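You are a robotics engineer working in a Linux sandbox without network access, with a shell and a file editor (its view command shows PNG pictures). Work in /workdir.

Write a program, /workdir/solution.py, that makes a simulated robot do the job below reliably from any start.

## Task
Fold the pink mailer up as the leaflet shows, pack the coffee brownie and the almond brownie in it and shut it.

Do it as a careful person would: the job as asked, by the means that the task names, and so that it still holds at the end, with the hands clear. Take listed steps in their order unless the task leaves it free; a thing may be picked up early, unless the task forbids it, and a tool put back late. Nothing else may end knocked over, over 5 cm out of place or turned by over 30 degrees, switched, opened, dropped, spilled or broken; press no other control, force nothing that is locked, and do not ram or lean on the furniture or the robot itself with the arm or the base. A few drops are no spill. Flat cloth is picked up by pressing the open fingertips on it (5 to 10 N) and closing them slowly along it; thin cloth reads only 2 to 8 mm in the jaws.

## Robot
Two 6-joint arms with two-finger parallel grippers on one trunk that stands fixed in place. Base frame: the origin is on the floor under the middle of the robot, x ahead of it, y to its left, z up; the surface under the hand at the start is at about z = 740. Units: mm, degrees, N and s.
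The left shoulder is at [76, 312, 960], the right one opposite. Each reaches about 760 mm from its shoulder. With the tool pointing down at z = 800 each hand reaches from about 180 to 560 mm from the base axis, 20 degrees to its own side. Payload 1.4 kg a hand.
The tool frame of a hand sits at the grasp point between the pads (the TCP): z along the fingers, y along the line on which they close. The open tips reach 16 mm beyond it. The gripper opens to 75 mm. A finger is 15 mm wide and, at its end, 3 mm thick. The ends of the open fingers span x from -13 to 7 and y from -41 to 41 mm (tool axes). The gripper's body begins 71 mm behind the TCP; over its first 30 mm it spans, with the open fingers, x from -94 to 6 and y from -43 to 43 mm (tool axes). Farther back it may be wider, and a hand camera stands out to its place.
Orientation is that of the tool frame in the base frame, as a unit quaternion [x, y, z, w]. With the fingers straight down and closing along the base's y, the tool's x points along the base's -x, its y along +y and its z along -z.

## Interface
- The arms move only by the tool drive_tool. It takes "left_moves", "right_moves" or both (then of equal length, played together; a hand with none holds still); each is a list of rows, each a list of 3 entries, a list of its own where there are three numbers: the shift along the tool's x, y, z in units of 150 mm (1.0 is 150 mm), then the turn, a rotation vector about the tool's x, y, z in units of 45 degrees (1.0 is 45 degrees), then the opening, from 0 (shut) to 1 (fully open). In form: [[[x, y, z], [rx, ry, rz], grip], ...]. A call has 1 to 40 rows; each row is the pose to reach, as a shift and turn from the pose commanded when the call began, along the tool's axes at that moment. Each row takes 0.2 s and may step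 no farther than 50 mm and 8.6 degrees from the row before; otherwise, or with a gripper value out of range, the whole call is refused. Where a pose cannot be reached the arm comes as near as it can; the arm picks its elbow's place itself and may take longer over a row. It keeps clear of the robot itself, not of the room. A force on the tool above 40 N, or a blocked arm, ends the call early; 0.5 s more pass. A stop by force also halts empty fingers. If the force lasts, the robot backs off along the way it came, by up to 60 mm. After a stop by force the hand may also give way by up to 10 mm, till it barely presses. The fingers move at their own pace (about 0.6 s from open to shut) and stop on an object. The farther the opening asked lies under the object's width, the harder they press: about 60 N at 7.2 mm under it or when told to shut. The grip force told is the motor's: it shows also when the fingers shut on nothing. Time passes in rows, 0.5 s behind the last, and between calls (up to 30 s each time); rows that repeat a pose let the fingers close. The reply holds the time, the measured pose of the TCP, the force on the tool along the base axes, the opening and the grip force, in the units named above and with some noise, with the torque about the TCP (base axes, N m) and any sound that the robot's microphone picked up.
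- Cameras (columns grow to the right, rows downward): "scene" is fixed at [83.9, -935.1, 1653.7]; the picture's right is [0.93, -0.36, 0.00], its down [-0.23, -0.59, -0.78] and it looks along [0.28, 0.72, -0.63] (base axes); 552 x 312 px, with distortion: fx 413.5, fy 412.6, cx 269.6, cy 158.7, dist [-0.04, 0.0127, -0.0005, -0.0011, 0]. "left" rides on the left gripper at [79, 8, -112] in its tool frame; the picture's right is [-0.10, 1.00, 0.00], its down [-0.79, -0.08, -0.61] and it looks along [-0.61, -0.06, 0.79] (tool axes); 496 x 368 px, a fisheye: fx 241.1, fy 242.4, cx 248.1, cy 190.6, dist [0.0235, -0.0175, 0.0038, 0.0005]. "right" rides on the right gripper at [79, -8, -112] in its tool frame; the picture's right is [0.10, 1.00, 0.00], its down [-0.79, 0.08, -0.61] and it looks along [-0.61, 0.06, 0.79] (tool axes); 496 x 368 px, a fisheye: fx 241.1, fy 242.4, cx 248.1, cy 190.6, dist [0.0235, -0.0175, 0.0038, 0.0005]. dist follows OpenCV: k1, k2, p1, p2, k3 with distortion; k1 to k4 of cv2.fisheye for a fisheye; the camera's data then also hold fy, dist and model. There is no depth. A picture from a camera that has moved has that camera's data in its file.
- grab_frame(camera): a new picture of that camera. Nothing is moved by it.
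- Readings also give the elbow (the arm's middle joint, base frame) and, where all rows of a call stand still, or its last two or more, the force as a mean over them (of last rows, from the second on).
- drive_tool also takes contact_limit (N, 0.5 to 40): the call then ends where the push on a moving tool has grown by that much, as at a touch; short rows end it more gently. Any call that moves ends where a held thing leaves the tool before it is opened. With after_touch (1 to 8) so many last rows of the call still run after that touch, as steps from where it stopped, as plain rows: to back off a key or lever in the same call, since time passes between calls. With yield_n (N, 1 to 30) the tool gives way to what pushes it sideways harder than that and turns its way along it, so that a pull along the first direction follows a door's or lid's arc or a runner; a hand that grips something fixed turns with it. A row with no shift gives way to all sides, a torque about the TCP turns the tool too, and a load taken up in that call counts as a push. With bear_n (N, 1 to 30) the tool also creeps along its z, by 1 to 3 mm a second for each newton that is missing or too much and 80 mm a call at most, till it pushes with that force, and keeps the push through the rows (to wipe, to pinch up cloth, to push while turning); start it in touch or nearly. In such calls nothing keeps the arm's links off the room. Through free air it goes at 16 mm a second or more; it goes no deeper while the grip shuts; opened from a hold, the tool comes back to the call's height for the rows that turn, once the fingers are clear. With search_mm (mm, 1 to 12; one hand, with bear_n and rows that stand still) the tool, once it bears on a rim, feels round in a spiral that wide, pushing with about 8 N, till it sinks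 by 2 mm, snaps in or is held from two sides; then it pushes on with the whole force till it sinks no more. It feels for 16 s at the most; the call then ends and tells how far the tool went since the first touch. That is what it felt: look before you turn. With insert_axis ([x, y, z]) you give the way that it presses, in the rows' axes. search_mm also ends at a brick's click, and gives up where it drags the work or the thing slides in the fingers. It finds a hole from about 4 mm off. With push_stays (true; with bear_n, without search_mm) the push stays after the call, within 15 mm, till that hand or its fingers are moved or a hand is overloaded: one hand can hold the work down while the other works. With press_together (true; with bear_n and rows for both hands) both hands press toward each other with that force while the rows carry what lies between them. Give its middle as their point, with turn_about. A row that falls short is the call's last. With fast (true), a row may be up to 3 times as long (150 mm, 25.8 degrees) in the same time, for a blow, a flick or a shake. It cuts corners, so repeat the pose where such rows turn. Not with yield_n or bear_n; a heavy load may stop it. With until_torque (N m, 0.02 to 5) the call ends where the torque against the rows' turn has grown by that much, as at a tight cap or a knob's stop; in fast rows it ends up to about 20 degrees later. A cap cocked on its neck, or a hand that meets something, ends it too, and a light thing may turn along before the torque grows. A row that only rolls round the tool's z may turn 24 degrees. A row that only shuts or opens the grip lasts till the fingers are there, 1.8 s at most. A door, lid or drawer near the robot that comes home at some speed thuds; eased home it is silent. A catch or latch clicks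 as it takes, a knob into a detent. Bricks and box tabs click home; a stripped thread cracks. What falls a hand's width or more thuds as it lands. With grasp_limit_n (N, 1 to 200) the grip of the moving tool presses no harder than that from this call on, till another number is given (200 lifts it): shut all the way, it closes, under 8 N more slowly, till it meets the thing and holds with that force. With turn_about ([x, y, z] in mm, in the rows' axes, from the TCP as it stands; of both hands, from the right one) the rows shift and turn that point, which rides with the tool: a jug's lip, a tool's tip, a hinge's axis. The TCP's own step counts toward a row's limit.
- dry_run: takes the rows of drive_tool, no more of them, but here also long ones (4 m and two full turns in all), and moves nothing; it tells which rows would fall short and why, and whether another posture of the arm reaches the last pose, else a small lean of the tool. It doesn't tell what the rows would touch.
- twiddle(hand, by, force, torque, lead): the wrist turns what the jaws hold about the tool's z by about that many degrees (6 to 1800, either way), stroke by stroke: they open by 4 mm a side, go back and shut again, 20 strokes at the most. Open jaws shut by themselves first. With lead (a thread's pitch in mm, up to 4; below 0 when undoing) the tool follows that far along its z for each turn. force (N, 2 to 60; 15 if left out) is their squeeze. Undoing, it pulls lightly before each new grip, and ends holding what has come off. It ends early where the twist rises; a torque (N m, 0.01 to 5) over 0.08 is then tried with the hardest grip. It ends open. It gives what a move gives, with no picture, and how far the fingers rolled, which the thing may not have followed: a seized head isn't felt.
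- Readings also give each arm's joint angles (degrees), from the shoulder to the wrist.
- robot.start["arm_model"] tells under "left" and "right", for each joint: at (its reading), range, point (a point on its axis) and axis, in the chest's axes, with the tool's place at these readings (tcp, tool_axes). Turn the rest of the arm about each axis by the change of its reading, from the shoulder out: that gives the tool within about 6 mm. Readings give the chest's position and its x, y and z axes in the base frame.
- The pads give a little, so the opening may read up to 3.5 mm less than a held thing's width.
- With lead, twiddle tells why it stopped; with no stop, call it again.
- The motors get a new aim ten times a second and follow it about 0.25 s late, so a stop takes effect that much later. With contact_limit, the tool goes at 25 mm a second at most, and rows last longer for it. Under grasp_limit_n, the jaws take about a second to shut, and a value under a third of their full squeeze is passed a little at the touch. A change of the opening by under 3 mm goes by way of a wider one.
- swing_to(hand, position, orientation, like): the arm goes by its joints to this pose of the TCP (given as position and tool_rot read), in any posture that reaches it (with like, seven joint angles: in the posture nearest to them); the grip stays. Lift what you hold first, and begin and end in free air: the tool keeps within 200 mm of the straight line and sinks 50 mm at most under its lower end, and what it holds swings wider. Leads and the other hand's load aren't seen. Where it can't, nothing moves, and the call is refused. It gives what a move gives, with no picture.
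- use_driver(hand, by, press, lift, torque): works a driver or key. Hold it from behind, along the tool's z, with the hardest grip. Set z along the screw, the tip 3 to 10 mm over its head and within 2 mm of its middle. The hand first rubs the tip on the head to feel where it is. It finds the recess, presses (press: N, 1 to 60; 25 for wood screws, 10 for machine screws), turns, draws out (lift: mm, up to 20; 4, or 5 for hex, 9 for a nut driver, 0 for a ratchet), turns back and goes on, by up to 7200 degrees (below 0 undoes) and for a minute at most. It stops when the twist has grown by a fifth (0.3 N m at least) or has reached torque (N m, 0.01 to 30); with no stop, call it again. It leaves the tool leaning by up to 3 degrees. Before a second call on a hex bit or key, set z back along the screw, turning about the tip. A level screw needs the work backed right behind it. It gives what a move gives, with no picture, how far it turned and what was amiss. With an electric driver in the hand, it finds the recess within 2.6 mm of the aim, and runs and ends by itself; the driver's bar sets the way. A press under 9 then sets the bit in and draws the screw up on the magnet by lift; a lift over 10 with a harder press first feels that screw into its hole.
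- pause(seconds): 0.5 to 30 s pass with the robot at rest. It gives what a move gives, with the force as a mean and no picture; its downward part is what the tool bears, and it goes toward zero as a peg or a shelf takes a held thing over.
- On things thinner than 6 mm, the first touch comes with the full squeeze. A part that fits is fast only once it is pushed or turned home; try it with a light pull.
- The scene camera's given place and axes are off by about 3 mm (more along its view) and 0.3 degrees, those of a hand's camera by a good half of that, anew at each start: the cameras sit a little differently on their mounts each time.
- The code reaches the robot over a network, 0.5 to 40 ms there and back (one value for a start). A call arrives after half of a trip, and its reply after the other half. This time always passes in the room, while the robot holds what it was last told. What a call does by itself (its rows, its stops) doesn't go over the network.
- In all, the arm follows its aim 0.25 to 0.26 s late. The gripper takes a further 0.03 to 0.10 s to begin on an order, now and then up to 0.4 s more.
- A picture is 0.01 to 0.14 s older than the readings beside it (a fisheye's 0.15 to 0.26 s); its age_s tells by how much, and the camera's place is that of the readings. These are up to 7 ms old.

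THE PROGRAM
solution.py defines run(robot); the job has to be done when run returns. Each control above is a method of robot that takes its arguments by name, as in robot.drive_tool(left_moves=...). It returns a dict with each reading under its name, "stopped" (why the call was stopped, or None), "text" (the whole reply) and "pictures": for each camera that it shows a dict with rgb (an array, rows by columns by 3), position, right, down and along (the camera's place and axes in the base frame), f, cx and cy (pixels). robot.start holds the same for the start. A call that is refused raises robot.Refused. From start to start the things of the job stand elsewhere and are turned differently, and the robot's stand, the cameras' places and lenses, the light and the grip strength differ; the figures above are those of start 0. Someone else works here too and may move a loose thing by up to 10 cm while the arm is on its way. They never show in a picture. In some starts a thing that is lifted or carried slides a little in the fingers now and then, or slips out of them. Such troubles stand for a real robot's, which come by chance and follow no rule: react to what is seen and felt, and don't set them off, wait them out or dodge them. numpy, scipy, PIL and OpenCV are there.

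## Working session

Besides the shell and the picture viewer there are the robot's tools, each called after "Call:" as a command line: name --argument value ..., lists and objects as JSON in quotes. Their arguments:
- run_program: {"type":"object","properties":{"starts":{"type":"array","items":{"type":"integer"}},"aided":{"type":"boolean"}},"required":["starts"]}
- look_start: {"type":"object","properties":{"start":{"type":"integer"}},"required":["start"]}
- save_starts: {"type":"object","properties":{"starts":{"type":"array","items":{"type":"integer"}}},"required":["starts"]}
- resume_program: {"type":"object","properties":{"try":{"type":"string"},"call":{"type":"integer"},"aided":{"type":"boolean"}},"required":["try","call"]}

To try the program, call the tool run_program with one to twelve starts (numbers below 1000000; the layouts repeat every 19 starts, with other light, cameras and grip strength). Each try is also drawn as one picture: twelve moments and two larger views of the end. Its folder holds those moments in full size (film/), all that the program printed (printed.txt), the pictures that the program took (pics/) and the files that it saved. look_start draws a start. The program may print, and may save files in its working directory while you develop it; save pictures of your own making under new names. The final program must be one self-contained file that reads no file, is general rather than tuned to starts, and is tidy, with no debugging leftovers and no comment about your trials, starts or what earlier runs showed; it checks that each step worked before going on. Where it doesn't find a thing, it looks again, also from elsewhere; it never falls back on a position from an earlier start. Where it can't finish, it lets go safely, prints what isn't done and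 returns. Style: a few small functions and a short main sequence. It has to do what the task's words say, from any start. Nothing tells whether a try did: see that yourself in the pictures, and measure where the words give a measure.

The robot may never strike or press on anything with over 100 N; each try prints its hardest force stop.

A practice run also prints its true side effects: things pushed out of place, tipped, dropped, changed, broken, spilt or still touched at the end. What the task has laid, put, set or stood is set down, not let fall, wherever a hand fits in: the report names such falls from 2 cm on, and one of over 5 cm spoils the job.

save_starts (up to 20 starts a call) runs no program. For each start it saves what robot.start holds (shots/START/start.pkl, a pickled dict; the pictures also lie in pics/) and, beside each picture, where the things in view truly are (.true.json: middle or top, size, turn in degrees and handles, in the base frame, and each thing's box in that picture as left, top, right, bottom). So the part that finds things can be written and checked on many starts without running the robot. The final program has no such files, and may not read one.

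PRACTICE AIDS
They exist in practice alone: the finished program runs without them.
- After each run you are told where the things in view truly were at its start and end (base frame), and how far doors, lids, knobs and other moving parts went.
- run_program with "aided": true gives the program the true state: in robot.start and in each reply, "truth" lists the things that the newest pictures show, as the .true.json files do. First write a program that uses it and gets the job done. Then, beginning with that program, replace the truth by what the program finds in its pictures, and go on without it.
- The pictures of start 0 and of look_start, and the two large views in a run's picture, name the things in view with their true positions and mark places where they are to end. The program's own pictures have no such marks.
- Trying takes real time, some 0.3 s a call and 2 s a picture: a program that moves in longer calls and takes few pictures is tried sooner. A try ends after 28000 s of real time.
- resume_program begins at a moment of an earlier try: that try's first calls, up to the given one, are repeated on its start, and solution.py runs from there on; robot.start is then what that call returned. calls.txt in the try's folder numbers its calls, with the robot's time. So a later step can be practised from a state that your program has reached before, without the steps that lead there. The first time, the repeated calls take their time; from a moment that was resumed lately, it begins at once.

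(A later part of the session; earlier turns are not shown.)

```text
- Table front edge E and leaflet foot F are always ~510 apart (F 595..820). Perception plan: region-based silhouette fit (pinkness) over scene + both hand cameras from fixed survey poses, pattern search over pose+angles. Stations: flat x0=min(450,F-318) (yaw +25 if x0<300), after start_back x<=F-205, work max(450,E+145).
    13 dev/a_balls.py
    24 dev/a_err.py
    34 dev/a_fric.py
    13 dev/a_grip.py
    11 dev/a_ident.py
    45 dev/a_outl.py
    26 dev/a_views.py
    12 dev/balls.py
    26 dev/bot0.py
    38 dev/cam.py
    17 dev/draw.py
    42 dev/dry.py
    28 dev/e1.py
    19 dev/e10.py
    21 dev/e11.py
    18 dev/e12.py
    25 dev/e13.py
    21 dev/e14.py
    19 dev/e15.py
    13 dev/e16.py
     6 dev/e17.py
    13 dev/e18.py
     8 dev/e19.py
    27 dev/e2.py
    15 dev/e20.py
     7 dev/e21.py
    12 dev/e22.py
    13 dev/e23.py
     4 dev/e24.py
    19 dev/e25.py
    23 dev/e3.py
    21 dev/e4.py
    22 dev/e5.py
    30 dev/e6.py
    25 dev/e7.py
    37 dev/e8.py
    40 dev/e9.py
    39 dev/e_ident.py
    18 dev/e_views.py
    52 dev/geo.py
   103 dev/harness.py
    93 dev/kin.py
    74 dev/loc.py
     8 dev/mk.py
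    18 dev/mont.py
    33 dev/outl0.py
    94 dev/p1_math.py
   322 dev/p2_arm.py
    42 dev/p3_cam.py
    70 dev/p4_model.py
    52 dev/p5_see.py
    53 dev/p6_moves.py
   234 dev/p7_fold.py
    30 dev/p8_pack.py
    97 dev/p9_lid.py
    13 dev/pics.py
    11 dev/rect0.py
   175 dev/sim.py
    11 dev/t_arm.py
    17 dev/util.py
  2446 total
"""Folds the mailer blank into a box, packs both brownies and shuts the lid. Units: mm, degrees, N."""
import re

import cv2
import numpy as np
from scipy.spatial.transform import Rotation

X, Y, Z = np.eye(3)


class NotDone(Exception):
    """A step of the job could not be finished."""


# ---------------------------------------------------------------- poses

def unit(v):
    v = np.asarray(v, float)
    return v / np.linalg.norm(v)


def sin(degrees):
    return np.sin(np.radians(degrees))


def cos(degrees):
    return np.cos(np.radians(degrees))


def heading(v):
    return np.degrees(np.arctan2(v[1], v[0]))


def wrap(degrees):
    return (degrees + 180) % 360 - 180


def turn(vector):
    """The rotation matrix of a rotation vector."""
    return cv2.Rodrigues(np.radians(np.asarray(vector, float)))[0]


def turn_of(R):
    return Rotation.from_matrix(R).as_rotvec(degrees=True)


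def pose(p=(0, 0, 0), R=None):
    T = np.eye(4)
    T[:3, 3] = p
    if R is not None:
        T[:3, :3] = R
    return T


def nudge(x):
    return pose(x[:3], turn(x[3:6]))


def inv(T):
    return pose(-T[:3, :3].T @ T[:3, 3], T[:3, :3].T)


def apply(T, p):
    return np.asarray(p, float) @ T[:3, :3].T + T[:3, 3]


def hinge(point, vector):
    R = turn(vector)
    return pose(np.asarray(point, float) - R @ np.asarray(point, float), R)
< truncated lines 187-222 >
..., -121, 9)]
                + [(x, y, -83, 17) for x in (-84, -60, -36, -10) for y in (-36, -12, 12, 36)], float)
FINGER = np.array([(1.5, 1, 14.5, 1.8), (-6, 1, 14.5, 1.8), (1, 2, 4, 2.5), (-15, 2, 4, 2.5), (0, 3.5, -9, 4), (-13, 3.5, -9, 4),
                   (-26, 3.5, -9, 4), (-3, 6.5, -24, 7), (-20, 6.5, -24, 7), (-36, 6.5, -24, 7), (-6, 11, -42, 11),
                   (-27, 11, -42, 11), (-48, 11, -42, 11), (-8, 17, -60, 13), (-34, 17, -60, 13), (-60, 15, -58, 13), (-86, 12, -62, 12)])
FLIP = np.diag([-1.0, 1.0, -1.0])
ROBOT = pose([0, 0, 741.5], turn(Z * -90))


def loads(q):
    """The shares of their greatest weight that the three pitch joints bear."""
    hand = 1.7 * sin(q[1] + q[2] + q[3])
    fore = hand + 5.2 * sin(q[1] + q[2] - CRANK)
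    return np.array([(fore + 8.5 * sin(q[1])) / 12, fore / 6, hand / 1.7])


class Arm:
    """One arm: its kinematics, the errors of its readings and what it was last told."""

    def __init__(self, start, name):
        self.name, self.side = name, 1 if name == "right" else -1
        chest = pose(start["chest position"], Rotation.from_matrix(np.array(start["chest axes"]).T).as_matrix())
        self.base = chest @ pose([60, -300 * self.side, 0])
        self.mirror = np.diag([1.0, self.side, 1.0, 1.0])
        self.error = np.zeros(len(ERROR_SPREAD))
        self.sights = []
        self.lead, self.drag, self.push, self.grip = np.zeros(6), np.zeros((2, 6)), np.zeros(3), 1.0
        self.command, self.point = None, TIP
        self.read(start)
        self.q = self.angles.copy()

    def read(self, reply):
        self.reading = pose(reply[self.name + "_position"], Rotation.from_quat(reply[self.name + "_tool_rot"]).as_matrix())
        self.angles = self.inverse(self.reading)
        self.gap = reply[self.name + "_finger_gap"]
        self.force = np.array(reply[self.name + "_contact_force"])

    def rest(self):
        self.command, self.q, self.lead, self.push = self.reading, self.angles, np.zeros(6), np.zeros(3)

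    def forward(self, q):
        pitch, fore = q[1] + q[2] + q[3] - 180, q[1] + q[2] - CRANK
        out = SHOULDER + UPPER * sin(q[1]) + FORE * sin(fore) - WRIST * sin(pitch)
        up = UPPER * cos(q[1]) + FORE * cos(fore) - WRIST * cos(pitch)
        R = turn(Z * q[0]) @ turn(Y * pitch) @ turn(X * (90 - q[4])) @ turn(Z * -q[5]) @ FLIP
        T = pose(np.array([out * cos(q[0]), out * sin(q[0]), up]) - R @ WRIST_IN_TOOL, R)
        return self.base @ self.mirror @ T @ self.mirror

    def inverse(self, T):
        """The joint angles for a pose as it is read; they may lie beyond the limits."""
        T = self.mirror @ inv(self.base) @ T @ self.mirror
        wrist = apply(T, WRIST_IN_TOOL)
        swing = heading(wrist)
        M = turn(Z * -swing) @ T[:3, :3] @ FLIP
        pitch, lean = np.degrees([np.arctan2(M[0, 2], M[2, 2]), np.arcsin(np.clip(-M[1, 2], -1, 1))])
        out = np.hypot(*wrist[:2]) - SHOULDER + WRIST * sin(pitch)
        up = wrist[2] + WRIST * cos(pitch)
        bend = np.degrees(np.arccos(np.clip((out ** 2 + up ** 2 - UPPER ** 2 - FORE ** 2) / (2 * UPPER * FORE), -1, 1)))
        raised = heading([up, out]) - heading([UPPER + FORE * cos(bend), FORE * sin(bend)])
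        elbow = bend + CRANK
        return np.array([swing, raised, elbow, pitch + 180 - raised - elbow, 90 - lean, -heading([M[1, 1], M[1, 0]])])

    def slack(self, q, lead, error):
        return error[:6] + np.r_[0, error[18:21] * loads(q), 0, 0] + error[21:27] * lead

    def truly(self, q, lead=None, error=None):
        """Where the tool really is when the joints read q."""
        error = self.error if error is None else error
        slack = self.slack(q, self.lead if lead is None else lead, error)
        return self.base @ nudge(error[6:12]) @ inv(self.base) @ self.forward(q + slack)

    def joints_for(self, T):
        """The readings at which the tool really is at this pose."""
        q = self.inverse(self.base @ inv(nudge(self.error[6:12])) @ inv(self.base) @ T)
        return q - self.slack(q, self.lead, self.error)

    def room(self, T):
        """By how many degrees the joints stay within their limits at this pose."""
        q = self.joints_for(T)
        return min((q - LOW).min(), (HIGH - q).min(), q[2] - CRANK - 8)

    @property
    def aim(self):
        return self.truly(self.q)

    @property
    def place(self):
        return self.truly(self.angles)

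    def felt(self):
        """The force with which the tool pushes, by how far it has stayed behind its aim."""
        J = slopes(lambda q: apply(self.forward(q), self.point), self.q)[1]
        give = J @ np.diag(180 / np.pi / STIFFNESS) @ J.T
        return self.push + np.linalg.solve(give, apply(self.aim, self.point) - apply(self.place, self.point))

    def balls(self, q, gap):
        """Spheres (x, y, z, radius) that cover the arm from the shoulder to the fingertips."""
        T = self.truly(q)
        shift = T @ inv(self.forward(q))
        pitch, fore = q[1] + q[2] + q[3], q[1] + q[2] - CRANK
        shoulder = np.array([SHOULDER, 0, 0])
        elbow = shoulder + UPPER * np.array([sin(q[1]), 0, cos(q[1])])
        knuckle = elbow + FORE * np.array([sin(fore), 0, cos(fore)])
        wrist = knuckle + WRIST * np.array([sin(pitch), 0, cos(pitch)])
        crook = elbow + 60 * np.array([-cos(q[1] + q[2]), 0, sin(q[1] + q[2])])
        links = np.vstack([np.linspace(shoulder, elbow, 7), np.linspace(crook, knuckle, 8),
                           wrist + np.outer([0, 45, 75], [-cos(pitch), 0, sin(pitch)])])
        links = apply(shift @ self.base @ self.mirror @ pose(R=turn(Z * q[0])), links)
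        fingers = [FINGER[:, :3] * [1, s, 1] + [0, s * gap / 2, 0] for s in (1, -1)]
        return np.c_[np.vstack([links, apply(T, np.vstack([HAND[:, :3], *fingers]))]),
                     np.r_[[38] * 6, 48, 46, [32] * 6, 42, 36, 36, 34, HAND[:, 3], FINGER[:, 3], FINGER[:, 3]]]

    def camera_pose(self, q, lead, mount, error):
        return self.truly(q, lead, error) @ mount @ nudge(error[12:18])

    def calibrate(self):
        """Fits the errors of the readings to the camera poses that were seen."""
        def misfit(x):
            rows = [weight @ apart(np.eye(4), inv(seen) @ self.camera_pose(q, lead, mount, x))
                    for q, lead, mount, seen, weight in self.sights]
            return np.concatenate(rows + [x / ERROR_SPREAD])

        for _ in range(3):
            value, J = slopes(misfit, self.error)
            self.error = self.error - np.linalg.lstsq(J, value, rcond=None)[0]

    def row(self, q, grip, push, point):
        """The next commanded pose: it leads the joints by their friction and by the force that is asked."""
        self.lead = np.clip(self.lead + (q - self.q) / 0.15, -1, 1)
        self.q, self.grip, self.push, self.point = q, grip, push, point
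        told = q + self.lead * FRICTION * np.r_[1, 0.6 + 0.7 * loads(q)[0], 1, 1, 1, 1]
        told = told + (self.drag[0] * (1 - self.lead) + self.drag[1] * (1 + self.lead)) / 2
        if push.any():
            told = told + slopes(lambda a: apply(self.forward(a), point), q)[1].T @ push * 180 / np.pi / STIFFNESS
        return self.forward(np.clip(told, LOW - 2, HIGH + 2))

    def learn(self, moved):
        """Takes what is left of a free move as friction, and leads each joint towards its aim again."""
        short = self.q - self.angles
        for j in np.flatnonzero((moved * self.lead > 0.1) | (short * self.lead > 0.1)):
            if abs(self.lead[j]) > 0.9:
                way = int(self.lead[j] > 0)
                self.drag[way, j] = np.clip(self.drag[way, j] + 0.8 * short[j], -1, 1)
        self.lead = np.where(abs(short) > 0.2, np.sign(short), self.lead)


def clearance(a, b):
    """The least distance between two sets of spheres."""
    return (np.linalg.norm(a[:, None, :3] - b[None, :, :3], axis=2) - a[:, None, 3] - b[None, :, 3]).min()


def spot(p, lean=(0, 0), camera=-90):
    """A fingertip's pose: its place, how far the hand leans towards x and y, and the heading of the camera's side."""
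    along = -np.r_[np.tan(np.radians(lean)), 1]
    return pose(p, facing(along, [cos(camera), sin(camera), 0]))


class Path:
    """The rows of one arm, from where it was last sent.

    They are given as poses of a point of the tool in a frame whose x points to the arm's own side.
    """

    def __init__(self, arm, frame=ROBOT, tip=TIP):
        self.arm, self.rows, self.q, self.grip = arm, [], arm.q, arm.grip
        self.frame, self.tool = frame @ np.diag([arm.side, 1, 1, 1]), pose(-np.asarray(tip, float)) @ arm.mirror
        self.T, self.push = self.local(arm.aim), arm.push @ self.frame[:3, :3]

    def local(self, T):
        return inv(self.frame) @ T @ inv(self.tool)

    def joints(self, T):
        return self.arm.joints_for(self.frame @ T @ self.tool)

    def add(self, q):
        self.q = np.clip(q, LOW, HIGH)
        self.rows.append((self.q, self.grip, self.frame[:3, :3] @ self.push, inv(self.tool)[:3, 3]))

    def to(self, goal=None, pace=30.0, push=None, rows=1):
        """A straight move, at so many mm a row, while the force at the point changes to the one given."""
        start, first = self.T, self.push
        goal = start if goal is None else goal
        push = first if push is None else np.asarray(push, float)
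        d = apart(start, goal)
        n = int(np.ceil(max(rows, np.linalg.norm(d[:3]) / pace, np.linalg.norm(d[3:]) / min(6, pace / 2.5),
                            np.linalg.norm(push - first) / 3) - 1e-6))
        for i in range(1, n + 1):
            self.push = first + (push - first) * i / n
            self.add(self.joints(between(start, goal, i / n)))
        self.T = goal
        return self

    def by(self, shift, **how):
        return self.to(pose(shift) @ self.T, **how)

    def swing(self, goal):
        """A move by the joints, which never sinks under its lower end."""
        first, last = self.q, np.clip(self.joints(goal), LOW, HIGH)
        trail = [self.arm.truly(first + (last - first) * s) for s in np.linspace(0, 1, 9)]
        steps = np.array([apart(a, b) for a, b in zip(trail, trail[1:])]).reshape(8, 2, 3)
        n = int(8 * (np.linalg.norm(steps, axis=2) / [34, 6]).max()) + 1
        for i in range(1, n + 1):
            T = self.local(self.arm.truly(first + (last - first) * i / n))
            T[2, 3] = max(T[2, 3], min(self.T[2, 3], goal[2, 3]))
            self.add(self.joints(T))
        self.T = goal
        return self

    def jaws(self, gap, rows=0):
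        self.grip = float(np.clip(gap / 75, 0, 1))
        return self.wait(rows)

    def wait(self, rows):
        for _ in range(rows):
            self.add(self.q)
        return self


class Hands:
    """Both arms, and the calls that move them."""

    heard = ""

    def __init__(self, robot):
        self.robot = robot
        self.left, self.right = Arm(robot.start, "left"), Arm(robot.start, "right")
        self.both = (self.left, self.right)

    def path(self, arm, tip=TIP):
        return Path(arm, self.box, tip)

    def other(self, arm):
        return self.left if arm is self.right else self.right

    def heed(self, reply):
        self.reply = reply
        self.heard += " ".join(re.findall("heard: (.*)", reply["text"]))
        for arm in self.both:
            arm.read(reply)

    def anchor(self, arm):
        """Sends an arm to where it is, so that its commanded pose is known again."""
        arm.rest()
        self.heed(self.robot.swing_to(hand=arm.name, position=arm.command[:3, 3].tolist(),
                                      orientation=Rotation.from_matrix(arm.command[:3, :3]).as_quat().tolist()))

    def send(self, rows, **options):
        """Drives through the first of these poses in one call; gives the ones that are left."""
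        arms, steps = list(rows[0]), []
        last = {arm: arm.command for arm in arms}
        for row in rows:
            n = int((np.linalg.norm([apart(last[arm], row[arm][0]).reshape(2, 3) for arm in arms], axis=2) / [47, 7]).max()) + 1
            steps += [{arm: (between(last[arm], row[arm][0], k / n), row[arm][1]) for arm in arms} for k in range(1, n + 1)]
            last = {arm: row[arm][0] for arm in arms}
        moves, count = {arm.name + "_moves": [] for arm in arms}, 0
        while count < min(40, len(steps)) and all(not m or np.linalg.norm(m[-1][1]) < 2.3 for m in moves.values()):
            for arm, (T, grip) in steps[count].items():
                D = inv(arm.command) @ T
                moves[arm.name + "_moves"].append([(D[:3, 3] / 150).tolist(), (turn_of(D[:3, :3]) / 45).tolist(), grip])
            count += 1
        self.heed(self.robot.drive_tool(**moves, **options))
        unheld = re.search(r"row (\d+).*left the tool", self.reply["stopped"] or "")
        if unheld:
            idle = {arm: (arm.command, arm.grip) for arm in self.both if arm.command is not None}
            for arm in self.both:
                arm.command = arm.reading
            return [{**idle, **row} for row in steps[min(int(unheld[1]), len(steps) - 1):]]
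        for arm in arms:
            arm.command = steps[count - 1][arm][0]
        return steps[count:]

    def play(self, *paths, **options):
        """Runs the paths side by side; False where a force cut them short."""
        count = max(len(path.rows) for path in paths)
        for path in paths:
            if path.arm.command is None:
                self.anchor(path.arm)
            path.wait(count - len(path.rows))
        rows = [{path.arm: (path.arm.row(*path.rows[i]), path.rows[i][1]) for path in paths} for i in range(count)]
        while rows:
            rows = self.send(rows, **options)
            if self.reply["stopped"] and "left the tool" not in self.reply["stopped"]:
                for arm in self.both:
                    arm.rest()
                return False
            if "out of reach" in self.reply["text"]:
                for path in paths:
                    path.arm.command = None
                raise NotDone("an arm could not follow its path")
        return True

    def place(self, *paths, within=1.5):
        """Runs free moves and corrects their ends by the readings."""
        for _ in range(4):
            before = [path.arm.angles for path in paths]
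            if not self.play(*[path.wait(2) for path in paths]):
                return False
            off = [path.arm for path in paths if np.linalg.norm(apart(path.arm.place, path.arm.aim)[:3]) > within]
            for path, angles in zip(paths, before):
                lead = path.arm.lead
                path.arm.learn(path.arm.angles - angles)
                if path.arm not in off:
                    path.arm.lead = lead
            if not off:
                break
            paths = [Path(arm) for arm in off]
        return True

    def look(self, name):
        return Camera(self.robot.grab_frame(camera=name)["pictures"][name])
```

```bash
cd /workdir; cat dev/p3_cam.py dev/p4_model.py dev/p5_see.py dev/p6_moves.py
```

```text
# ---------------------------------------------------------------- cameras

class Camera:
    """A picture with its lens and its pose (x right, y down, z along the view)."""

    def __init__(self, picture):
        self.rgb = np.ascontiguousarray(picture["rgb"])
        self.focal = np.array([picture["f"], picture.get("fy", picture["f"])], float)
        self.centre = np.array([picture["cx"], picture["cy"]], float)
        self.dist = np.array(picture.get("dist", np.zeros(5)), float)
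        self.fisheye = picture.get("model") == "fisheye"
        axes = np.column_stack([picture["right"], picture["down"], picture["along"]])
        self.pose = pose(picture["position"], Rotation.from_matrix(axes).as_matrix())

    def pixels(self, p):
        """Pixels of points given in the camera's own frame; -1000 where they lie behind it."""
        k, r = self.dist, np.hypot(p[..., 0], p[..., 1]) + 1e-9
        theta = np.arctan2(r, p[..., 2])
        if self.fisheye:
            t2 = theta ** 2
            xy = p[..., :2] * (theta * (1 + t2 * (k[0] + t2 * (k[1] + t2 * (k[2] + t2 * k[3])))) / r)[..., None]
        else:
            z = np.maximum(p[..., 2], 1e-3)
            x, y = p[..., 0] / z, p[..., 1] / z
            r2 = np.minimum(x * x + y * y, 4)
            g = 1 + r2 * (k[0] + r2 * (k[1] + r2 * k[4]))
            xy = np.stack([x * g + 2 * k[2] * x * y + k[3] * (r2 + 2 * x * x),
                           y * g + 2 * k[3] * x * y + k[2] * (r2 + 2 * y * y)], -1)
        return np.where((theta < (1.4 if self.fisheye else 1.0))[..., None], xy * self.focal + self.centre, -1000.0)

    def project(self, points):
        return self.pixels(apply(inv(self.pose), points))

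    def sample(self, image, px):
        shape = px.shape[:-1]
        flat = px.reshape(-1, 2).astype(np.float32)
        pad = -len(flat) % 1000
        flat = np.vstack([flat, np.zeros((pad, 2), np.float32)]).reshape(-1, 1000, 2)
        out = cv2.remap(image, flat, None, cv2.INTER_LINEAR)
        return out.reshape((-1,) + image.shape[2:])[:int(np.prod(shape))].reshape(shape + image.shape[2:])


# ---------------------------------------------------------------- the mailer
# Its frame: x to the right, y towards the lid, z up, from the middle of the floor's card.

TABLE, CARD = 740.0, 3.0
SIDE, END, HEIGHT = 98.3, 61.5, 63.0
EAR, RIM, INNER, LID, WING = 94.8, 161.5, 168.1, 244.2, 87.0


def mirrored(half):
    return half + [(-x, y) for x, y in half[::-1]]


def panels():
    """Each panel's parent, a point and the axis of its crease, and its outline in the flat blank."""
    notch = [(0, -114.8), (7.1, -117.5), (10.5, -124.5)]
    parts = {"floor": (None, None, None, mirrored([(SIDE, -END), (SIDE, END)])),
             "front": ("floor", (0, -END), -X, mirrored(notch + [(EAR, -124.5), (EAR, -END)])),
             "back": ("floor", (0, END), X, mirrored([(EAR, END), (EAR, END + HEIGHT)])),
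             "lid": ("back", (0, END + HEIGHT), X, mirrored([(WING, END + HEIGHT), (WING, LID)])),
             "tuck": ("lid", (0, LID), X, mirrored([(82.8, LID), (82.8, 284), (77, 295), (67, 301)]))}
    ear = [(EAR, 64), (153.2, 64), (153.2, 107.5), (128, 121.2), (EAR, 123.5)]
    wing = [(WING, 126), (107.5, 132.8), (126.3, 152), (141.7, 176.5), (141.7, 220), (WING, 238)]
    inner = [(INNER, 59.3), (230.4, 56.8), (230.4, 44), (233.2, 43), (233.2, 22), (230.4, 21)]
    for s in (1, -1):
        def part(parent, x, outline, flip=1):
            return parent, (s * x, 0), -s * Y, [(s * u, flip * v) for u, v in outline][::s * flip]

        parts["front ear", s] = part("front", EAR, ear, -1)
        parts["back ear", s] = part("back", EAR, ear)
        parts["wing", s] = part("lid", WING, wing)
        parts["outer", s] = part("floor", SIDE, [(SIDE, -END), (RIM, -END), (RIM, END), (SIDE, END)])
        parts["rim", s] = part(("outer", s), RIM, [(RIM, -59.6), (INNER, -59.3), (INNER, 59.3), (RIM, 59.6)])
        parts["inner", s] = part(("rim", s), INNER, [(u, -v) for u, v in inner] + inner[::-1])
    return parts


PANELS = panels()


def folded(name, angles):
    """Takes points of a panel from the flat blank to where these angles put them."""
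    parent, point, axis, _ = PANELS[name]
    if parent is None:
        return np.eye(4)
    return folded(parent, angles) @ hinge((*point, 0), axis * angles.get(name, 0))


def on_card(points):
    """Which points of the plane lie on the flat blank."""
    outlines = [np.float32(outline) for *_, outline in PANELS.values()]
    return np.array([any(cv2.pointPolygonTest(o, (float(x), float(y)), False) >= 0 for o in outlines) for x, y in points])


def cut_edges(name, step=3.0):
    """Points along a panel's free edges, and the outward directions there."""
    corners = np.array(PANELS[name][3], float)
    points, outward = [], []
    for a, b in zip(corners, np.roll(corners, -1, 0)):
        n = int(np.linalg.norm(b - a) / step)
        points += [a + (b - a) * (i + 0.5) / n for i in range(n)]
        outward += [unit([b[1] - a[1], a[0] - b[0]]) for _ in range(n)]
    points, outward = np.array(points), np.array(outward)
    free = ~(on_card(points + 1.0 * outward) | on_card(points + 5.0 * outward))
    return np.c_[points, np.full(len(points), CARD / 2)][free], np.c_[outward, np.zeros(len(points))][free]


EDGES = {name: cut_edges(name) for name in PANELS}
OUTLINE, OUTWARD = (np.vstack(column) for column in zip(*EDGES.values()))


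# ---------------------------------------------------------------- seeing

def pinkness(rgb):
    logs = np.log(cv2.GaussianBlur(rgb.astype(np.float32), (0, 0), 0.7) + 12)
    return logs[..., 0] + logs[..., 2] - 2 * logs[..., 1]


def find_edges(camera, points, outward, reach):
    """Where the pink ends, near these points of the camera's frame: pixels, normals and which were found."""
    px = camera.pixels(points)
    normal = camera.pixels(points + outward) - px
    normal /= np.linalg.norm(normal, axis=1)[:, None] + 1e-9
    d = np.arange(-reach - 3, reach + 3.01, 0.5)
    line = px[:, None] + d[None, :, None] * normal[:, None]
    pink, light = camera.sample(pinkness(camera.rgb), line), camera.sample(camera.rgb.max(2), line)
    fall = (pink[:, 4:-8] - pink[:, 8:-4]) * (np.minimum(light[:, :-12], light[:, 12:]) > 80)
    k, i = fall[:, 1:-1].argmax(1) + 1, np.arange(len(px))
    a, b, c = fall[i, k - 1], fall[i, k], fall[i, k + 1]
    shift = d[6:-6][k] + 0.25 * np.clip((a - c) / (a - 2 * b + c - 1e-9), -2, 2)
    return px + shift[:, None] * normal, normal, b > 0.15


def fit_blank(camera, seen, reaches=(25, 15, 8, 4, 3)):
    """The flat blank's pose in the camera's frame, how firmly the edges fix it, and how many agree."""
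    along = np.cross(Z, OUTWARD)
    for reach in reaches:
        points = apply(seen, OUTLINE)
        tangent = camera.pixels(points + along @ seen[:3, :3].T) - camera.pixels(points)
        target, _, found = find_edges(camera, points, OUTWARD @ seen[:3, :3].T, reach)
        normal = (tangent[:, ::-1] * [1, -1] / (np.linalg.norm(tangent, axis=1)[:, None] + 1e-9))[found]
        for _ in range(5):
            miss, J = slopes(lambda x: ((camera.pixels(apply(nudge(x) @ seen, OUTLINE[found])) - target[found]) * normal).sum(1), np.zeros(6))
            weight = 1 / (1 + (miss / (0.3 + reach / 8)) ** 2)
            firm = (J.T * weight) @ J + np.diag([1, 1, 1, 10, 10, 10]) * (0.3 if reach > 10 else 1e-3)
            seen = nudge(-np.linalg.solve(firm, (J.T * weight) @ miss)) @ seen
    return seen, firm, int((abs(miss) < 0.8).sum())


def sight(hands, arm, box):
    """Takes the flat blank, as this arm's camera sees it, for the arm's calibration."""
    camera = hands.look(arm.name)
    mount = inv(arm.reading) @ camera.pose
    guess = arm.camera_pose(arm.angles, arm.lead, mount, arm.error)
    seen, firm, agree = fit_blank(camera, inv(guess) @ box)
    if agree < 110:
        return False
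    spread = 8 * np.linalg.inv(firm) + np.diag([0.4, 0.4, 0.4, 0.1, 0.1, 0.1]) ** 2
    arm.sights.append((arm.angles, arm.lead, mount, box @ inv(seen), np.linalg.cholesky(np.linalg.inv(spread)).T))
    arm.calibrate()
    return True


# ---------------------------------------------------------------- moves

PAD, CORNER, TOE, SLOPE, CHISEL, HEEL = np.array([(-2.0, 0, 16), (4, 0, 16), (-8, 0, 16), (-41, 0, -26), (4, 20, 16), (6, 0, -71)])
ENDS = {"front": -1, "back": 1}


def leaning(p, lean, towards=0, roll=0):
    """A fingertip's pose: the hand leans towards a heading, and so does its camera unless the hand is rolled."""
    return pose(p, turn(Z * towards) @ turn(Y * lean) @ turn(Z * roll) @ np.diag([1.0, -1, -1]))


def hold(hands, arm, p, lean, towards, gap=45, force=18, level=1.5):
    """Presses the card down under both fingertips; the push stays."""
    down = leaning((*p, level), lean, towards)
    above = pose(-down[:3, 2] * 40 + Z * 70) @ down
    hands.place(hands.path(arm, CORNER).jaws(gap).swing(above).to(pose(Z * 25) @ down).to(pose(Z * 8) @ down, pace=9))
    hands.play(hands.path(arm, CORNER).to(down, pace=1.5).to(push=-Z * force).wait(1))


def lift_off(hands, arm, up=90):
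    return hands.path(arm, arm.point * [1, arm.side, 1]).to(push=[0, 0, 0]).by(Z * up)


class Span:
    """A pinch that lifts a flat flap: one fingertip stands in its crease, the other takes its edge, and the hand rolls."""

    def __init__(self, hands, arm, crease, inward, camera, width, lean=0):
        self.hands, self.arm, self.inward, self.width = hands, arm, inward, width
        self.start = spot((*crease, 0), lean * np.array([cos(camera), sin(camera)]), camera)
        self.x = 4 if lean else -2

    def path(self, gap):
        return self.hands.path(self.arm, [self.x, np.sign(self.start[:3, 1] @ self.inward) * gap / 2, 16])

    def at(self, roll, inside, up):
        return pose(self.start[:3, 3] + self.inward * inside + Z * up, turn(np.cross(Z, self.inward) * roll) @ self.start[:3, :3])

    def lift(self, top):
        hands, width, inside = self.hands, self.width, (72 - self.width) / 2 - 1.5
        hands.place(self.path(72).jaws(72).swing(self.at(-2, inside, 76)).to(self.at(-2, inside, 6)))
        hands.play(self.path(72).to(self.at(-2, inside, 1), pace=1.2).to(push=-Z * 9).wait(1))
        hands.play(self.path(72).jaws(width + 1, 3).to(push=-Z * 18).jaws(width - 6, 4), grasp_limit_n=20)
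        report(hands, 'squeezed')
        hands.play(self.path(width).to(self.at(top, -1.5, 1), pace=6).wait(1))
        report(hands, f'roll {top}', self.arm.name)

    def drop(self, roll, gap=72):
        hands = self.hands
        hands.play(self.path(self.width).to(self.at(roll, -1.5, 1), pace=6).wait(1))
        hands.play(self.path(gap).jaws(gap, 3))
        path = self.path(gap).to(push=[0, 0, 0])
        hands.play(path.by(-path.T[:3, 2] * 45, pace=12))
        report(hands, 'opened', self.arm.name)
```

```bash
cd /workdir; cat dev/p7_fold.py
```

```text
# ---------------------------------------------------------------- folding

def spring(angle, rest, stiffness):
    """The torque that a crease takes at this angle when it last came to rest at that one."""
    return stiffness * np.clip(angle - rest, 0, 0.44 * angle + 6)


def table(x, *rows):
    """Interpolates rows of numbers by their first column."""
    first, *others = np.transpose(rows)
    return [np.interp(x, first, column) for column in others]


def park(hands, *arms):
    hands.play(*[Path(arm).swing(leaning([300, 380, 170], 15)) for arm in arms])


def loosen_side(hands, arm):
    span = Span(hands, arm, (INNER, -5), -X, -90, 62, 15)
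    span.lift(45)
    span.drop(22)


def loosen_back(hands, arm):
    span = Span(hands, arm, (118, 63), -Y, 0, 58)
    span.lift(58)
    span.drop(22, 64)


def loosen_front(hands, arm):
    span = Span(hands, arm, (60, -END), Y, 0, 60, 22)
    span.lift(41)
    span.drop(22)


def push_back(hands, arm, top, holder):
    """Sweeps the back wall up to this angle from the side."""
    def at(angle):
        r, u, lean = table(angle, (4, 80, 100, 60), (8, 75, 90, 62), (20, 68, 86, 70), (32, 60, 82, 75), (60, 50, 78, 76),
                           (100, 52, 74, 72), (120, 54, 72, 60), (140, 54, 70, 52))
        return leaning([u, END + r * cos(angle), r * sin(angle)], lean, -5, -90)

    def add(path, angle, rest, more=0):
        force = more + (spring(angle, rest, 4.4) + 30 * cos(angle) * (angle > rest)) / 55
        path.to(at(angle), push=(Z * cos(angle) - Y * sin(angle)) * force, pace=8)

    rest = hands.angles["back"]
    first = max(4, rest - 16)
    entry = pose(X * 90) @ at(first)
    hands.place(hands.path(arm, CORNER).jaws(0).swing(pose([20, 0, 70]) @ entry).to(entry, pace=15))
    hold(hands, hands.other(arm), *holder)
    path = hands.path(arm, CORNER).to(at(first), pace=12)
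    for angle in np.linspace(first, top, 12):
        add(path, angle, rest + 5)
    add(path, top, rest + 5, 5 * (top > 120))
    hands.play(path.wait(3))
    report(hands, 'back top', 'scene')
    path, rest = hands.path(arm, CORNER), 0.56 * top - 3
    for angle in np.linspace(top, rest - 18, 7):
        add(path, angle, rest)
    hands.play(path.to(push=[0, 0, 0]).by(X * 110, pace=15).by([20, 0, 70]))
    hands.play(lift_off(hands, hands.other(arm), 60))
    report(hands, 'back free', 'scene')


def start_back(hands, arm):
    push_back(hands, arm, 88, ((15, -28), 25, -5, 52))


def finish_back(hands, arm):
    push_back(hands, arm, 140, ((0, -100), 35, -15, 30))


def drag(hands, goal, points):
    """Slides the mailer to this pose under two fingertips."""
    def at(arm, share, p):
        return leaning(apply(inv(hands.box) @ between(hands.box, goal, share), [*p, 1.5]) * [arm.side, 1, 1], 14, 0, -90)

    both = list(zip(hands.both, points))
    hands.place(*[hands.path(arm).jaws(0).swing(pose([20, 0, 90]) @ at(arm, 0, p)).to(pose(Z * 25) @ at(arm, 0, p))
                  .to(pose(Z * 8) @ at(arm, 0, p), pace=9) for arm, p in both], within=3)
    hands.play(*[hands.path(arm).to(at(arm, 0, p), pace=1.5).to(push=-Z * 6).wait(1) for arm, p in both])
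    paths = [hands.path(arm) for arm in hands.both]
    n = int(max(np.linalg.norm(at(arm, 1, p) - at(arm, 0, p)) for arm, p in both) / 8) + 2
    for path, (arm, p) in zip(paths, both):
        for i in range(1, n + 1):
            step = (at(arm, i / n, p) - path.T)[:3, 3]
            path.to(at(arm, i / n, p), push=3 * step / (np.linalg.norm(step) + 0.5) - Z * 6)
    hands.play(*[path.wait(2) for path in paths])
    report(hands, 'dragged', 'scene')
    paths = [hands.path(arm) for arm in hands.both]
    hands.play(*[path.by((path.T - path.local(path.arm.place))[:3, 3] * [1, 1, 0], pace=5).wait(2) for path in paths])
    report(hands, 'corrected', 'scene')
    paths = [hands.path(arm) for arm in hands.both]
    hands.play(*[path.to(path.local(path.arm.place), push=-Z * 6).to(push=[0, 0, 0]).by([20, 0, 90]) for path in paths])


def at_front(angle):
    """The pose of the near fingertip on the outside of the front wall."""
    r, tilt, lean = table(angle, (0, 59, 22, 12), (16, 54, 25, 12), (30, 52, 27, 12), (50, 50, 26, 17), (70, 48, 18, 22),
                          (90, 48, 10, 27), (115, 49, 8, 32), (140, 50, 8, 32))
    return spot([68, -END - r * cos(angle), r * sin(angle)], (lean, -tilt), 0)


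def push_front(hands, arm):
    """Gets the near finger's pad under the front wall's edge and sweeps the wall up."""
    def add(path, angle, rest, more=0):
        path.to(at_front(angle), push=(Z * cos(angle) + Y * sin(angle)) * (more + spring(angle, rest, 4.4) / 55), pace=8)

    tip, entry = CHISEL, pose(-Y * 16) @ at_front(4)
    hands.place(hands.path(arm, tip).jaws(40).swing(pose([0, 30, 100]) @ entry).to(pose(Z * 40) @ entry).to(pose(Z * 16) @ entry, pace=12), within=3)
    hands.place(hands.path(arm, tip).to(entry, pace=4))
    hold(hands, hands.other(arm), (12, 28), 40, 0, 24)
    path = hands.path(arm, tip)
    for angle in np.linspace(4, 140, 12):
        add(path, angle, hands.angles["front"], *table(angle, (4, 0), (16, 1.3), (45, 1.8), (70, 0.6), (90, 0)))
    add(path, 140, hands.angles["front"], 5)
    hands.play(path.wait(3))
    report(hands, 'front top', 'scene')
    path = hands.path(arm, tip)
    for angle in np.linspace(140, 66, 6):
        add(path, angle, 76)
    hands.play(path.by(Z * 40, pace=15).by([60, 0, 50]))
    hands.play(lift_off(hands, hands.other(arm), 80))
    report(hands, 'front free', 'scene')


def fold_ear(hands, arm, wall):
    """Bends the ear of the front or back wall well past square."""
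    end, ear = 1 if wall == "back" else -1, (wall + " ear", 1)

    def add(path, angle, rest):
        panel = folded(ear, {wall: hands.angles[wall], ear: angle})
        yaw, = table(angle, (0, -35), (60, -5), (160, 0)) if end < 0 else table(angle, (30, -3), (90, -40), (160, -68))
        return path.to(leaning(np.maximum(apply(panel, [EAR + 44, end * (END + 20), -5]), [0, -200, 8]), 42, yaw, -90),
                       push=panel[:3, 2] * spring(angle, rest, 1.44) / 46, pace=10)

    first = add(hands.path(arm), -32, 0).T
    hands.place(hands.path(arm).jaws(0).swing(pose([70, 0, 60]) @ first).to(pose([45, 0, 10]) @ first), within=3)
    path = hands.path(arm).to(first, pace=12)
    for angle in range(-20, 161, 20):
        add(path, angle, 0)
    hands.play(path.wait(2))
    report(hands, wall + ' ear top', 'scene')
    path = hands.path(arm)
    for angle in range(140, 59, -20):
        add(path, angle, 82)
    hands.play(path.by([60, 0, 30], pace=20))
    report(hands, wall + ' ear free', 'scene')


def fold_ears(hands, arm):
    hold(hands, hands.other(arm), (140, -12), 15, 0, 55)
    fold_ear(hands, arm, "back")
    fold_ear(hands, arm, "front")
    hands.play(lift_off(hands, hands.other(arm), 90))


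def sideways(p, lean, pitch=20):
    """A pose with the jaws closing across a side wall, pitched away from the lid."""
    return pose(p, turn(Y * lean) @ turn(X * pitch) @ leaning(p, 0, -90)[:3, :3])


def square_walls(hands, arm):
    """Stands the front and back walls upright by bearing on their ears; the other hand keeps them so."""
    def path(wall):
        return hands.path(arms[wall], SLOPE + Y * (31 if wall == "back" else 10))

    def at(wall, share):
        ear, first = (wall + " ear", 1), hands.angles[wall]
        panel = folded(ear, {wall: first + share * (94 - first), ear: hands.angles[ear[0], arms[wall].side]})
        return leaning(apply(panel, [EAR + 30, ENDS[wall] * 121.4, 0]), 42, 0, 180)

    holder = hands.other(arm)
    arms = {"front": arm, "back": holder}
    hands.place(*[path(wall).jaws(62 * (wall == "back")).swing(pose([50, -20, 60]) @ at(wall, 0)).to(pose(Z * 20) @ at(wall, 0), pace=15)
                  for wall in arms], within=2.5)
    hands.play(*[path(wall).to(at(wall, 0), pace=4).to(push=-Z * 6).wait(1) for wall in arms])
    report(hands, 'landed', 'scene')
    paths = {"front": path("front"), "back": path("back").wait(3)}
    for wall in arms:
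        for share in np.linspace(0, 1, 8)[1:]:
            paths[wall].to(at(wall, share), push=[0, -1.5 * ENDS[wall], -6 - 5 * share], pace=7)
    hands.play(*[path.wait(2) for path in paths.values()])
    report(hands, 'squared', 'scene')
    hands.play(hands.path(holder, SLOPE).to(push=-Z * 20).wait(2))
    hands.play(lift_off(hands, arm, 30).by([70, 0, 20]), hands.path(holder, SLOPE).wait(4).jaws(48, 3))
    report(hands, 'pressed', 'scene')


ROLL = ((12, 28, 38, 0, 68, 20, 0.2, -0.4), (28, 40, 34, 0, 74, 20, 0.6, -0.4), (38, 48, 32, 28, 76, 20, 0.8, -0.2),
        (48, 55, 31, 56, 76, 20, 0.9, 0), (66, 76, 30, 56, 73, 24, 1.6, 0.4), (76, 90, 30, 50, 58, 32, 2, 1),
        (84, 104, 30, 45, 44, 40, 2.4, 1.6), (89, 120, 30, 39, 31, 45, 2.6, 2.4), (90, 136, 32, 32, 22, 48, 2.6, 2.5),
        (90, 152, 36, 24, 14, 48, 2.4, 2.5), (90, 168, 40, 17, 6, 48, 2, 2.5))


def roll_side(hands, arm):
    """Scoops a side up by its inner wall and pinches it over the ears."""
    hands.place(hands.path(arm, PAD).jaws(0).swing(sideways([270, 24, 80], 60)).to(sideways([255, 24, 30], 60)), within=3)
    hands.place(hands.path(arm, PAD).to(sideways([245, 24, 6], 60), pace=6))
    path = hands.path(arm, PAD).to(sideways([216, 24, 6], 60), pace=10)
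    for outer, bend, reach, gap, lean, pitch, inward, down in ROLL:
        angles = {("outer", 1): outer, ("rim", 1): bend / 2, ("inner", 1): bend / 2}
        touch = apply(folded(("inner", 1), angles), [INNER + reach, 24, -2])
        path.jaws(gap).to(sideways(touch, lean, pitch) @ pose(-Y * gap / 2), push=[-inward, 0, -down], pace=16)
    hands.play(path.wait(1), grasp_limit_n=35)
    report(hands, 'rolled', 'scene')


def on_rim(hands, arm, gap, force):
    """The jaws hold a side together while the gripper's body bears on its rim."""
    return hands.path(arm, HEEL).jaws(gap).to(sideways([95.5, -42, 66], 0, 48), push=-Z * force, pace=8).wait(3)


def lock_side(hands, arm, holder=None):
    """Presses a rolled side home; True where its tabs were heard to click."""
    hands.heard = ""
    hands.play(on_rim(hands, arm, 16, 10))
    for force in (27, 31):
        hands.play(on_rim(hands, arm, 7, 14).jaws(10.2, 3))
        report(hands, 'pinched', 'scene')
        if holder and holder.push.any():
            hands.play(hands.path(holder, SLOPE).to(push=[0, 0, 0]).by(Z * 14, pace=6).by([50, 0, 50]))
        hands.play(on_rim(hands, arm, 10.2, force))
        report(hands, 'pressed', 'scene')
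        if "click" in hands.heard:
            hands.play(on_rim(hands, arm, 7, 14))
            return True
    return False


def let_go(hands, *arms):
    hands.play(*[hands.path(arm, HEEL).jaws(34, 3).to(push=[0, 0, 0]).by([0, -20, 90], pace=20) for arm in arms])
    report(hands, 'free', 'scene')
```

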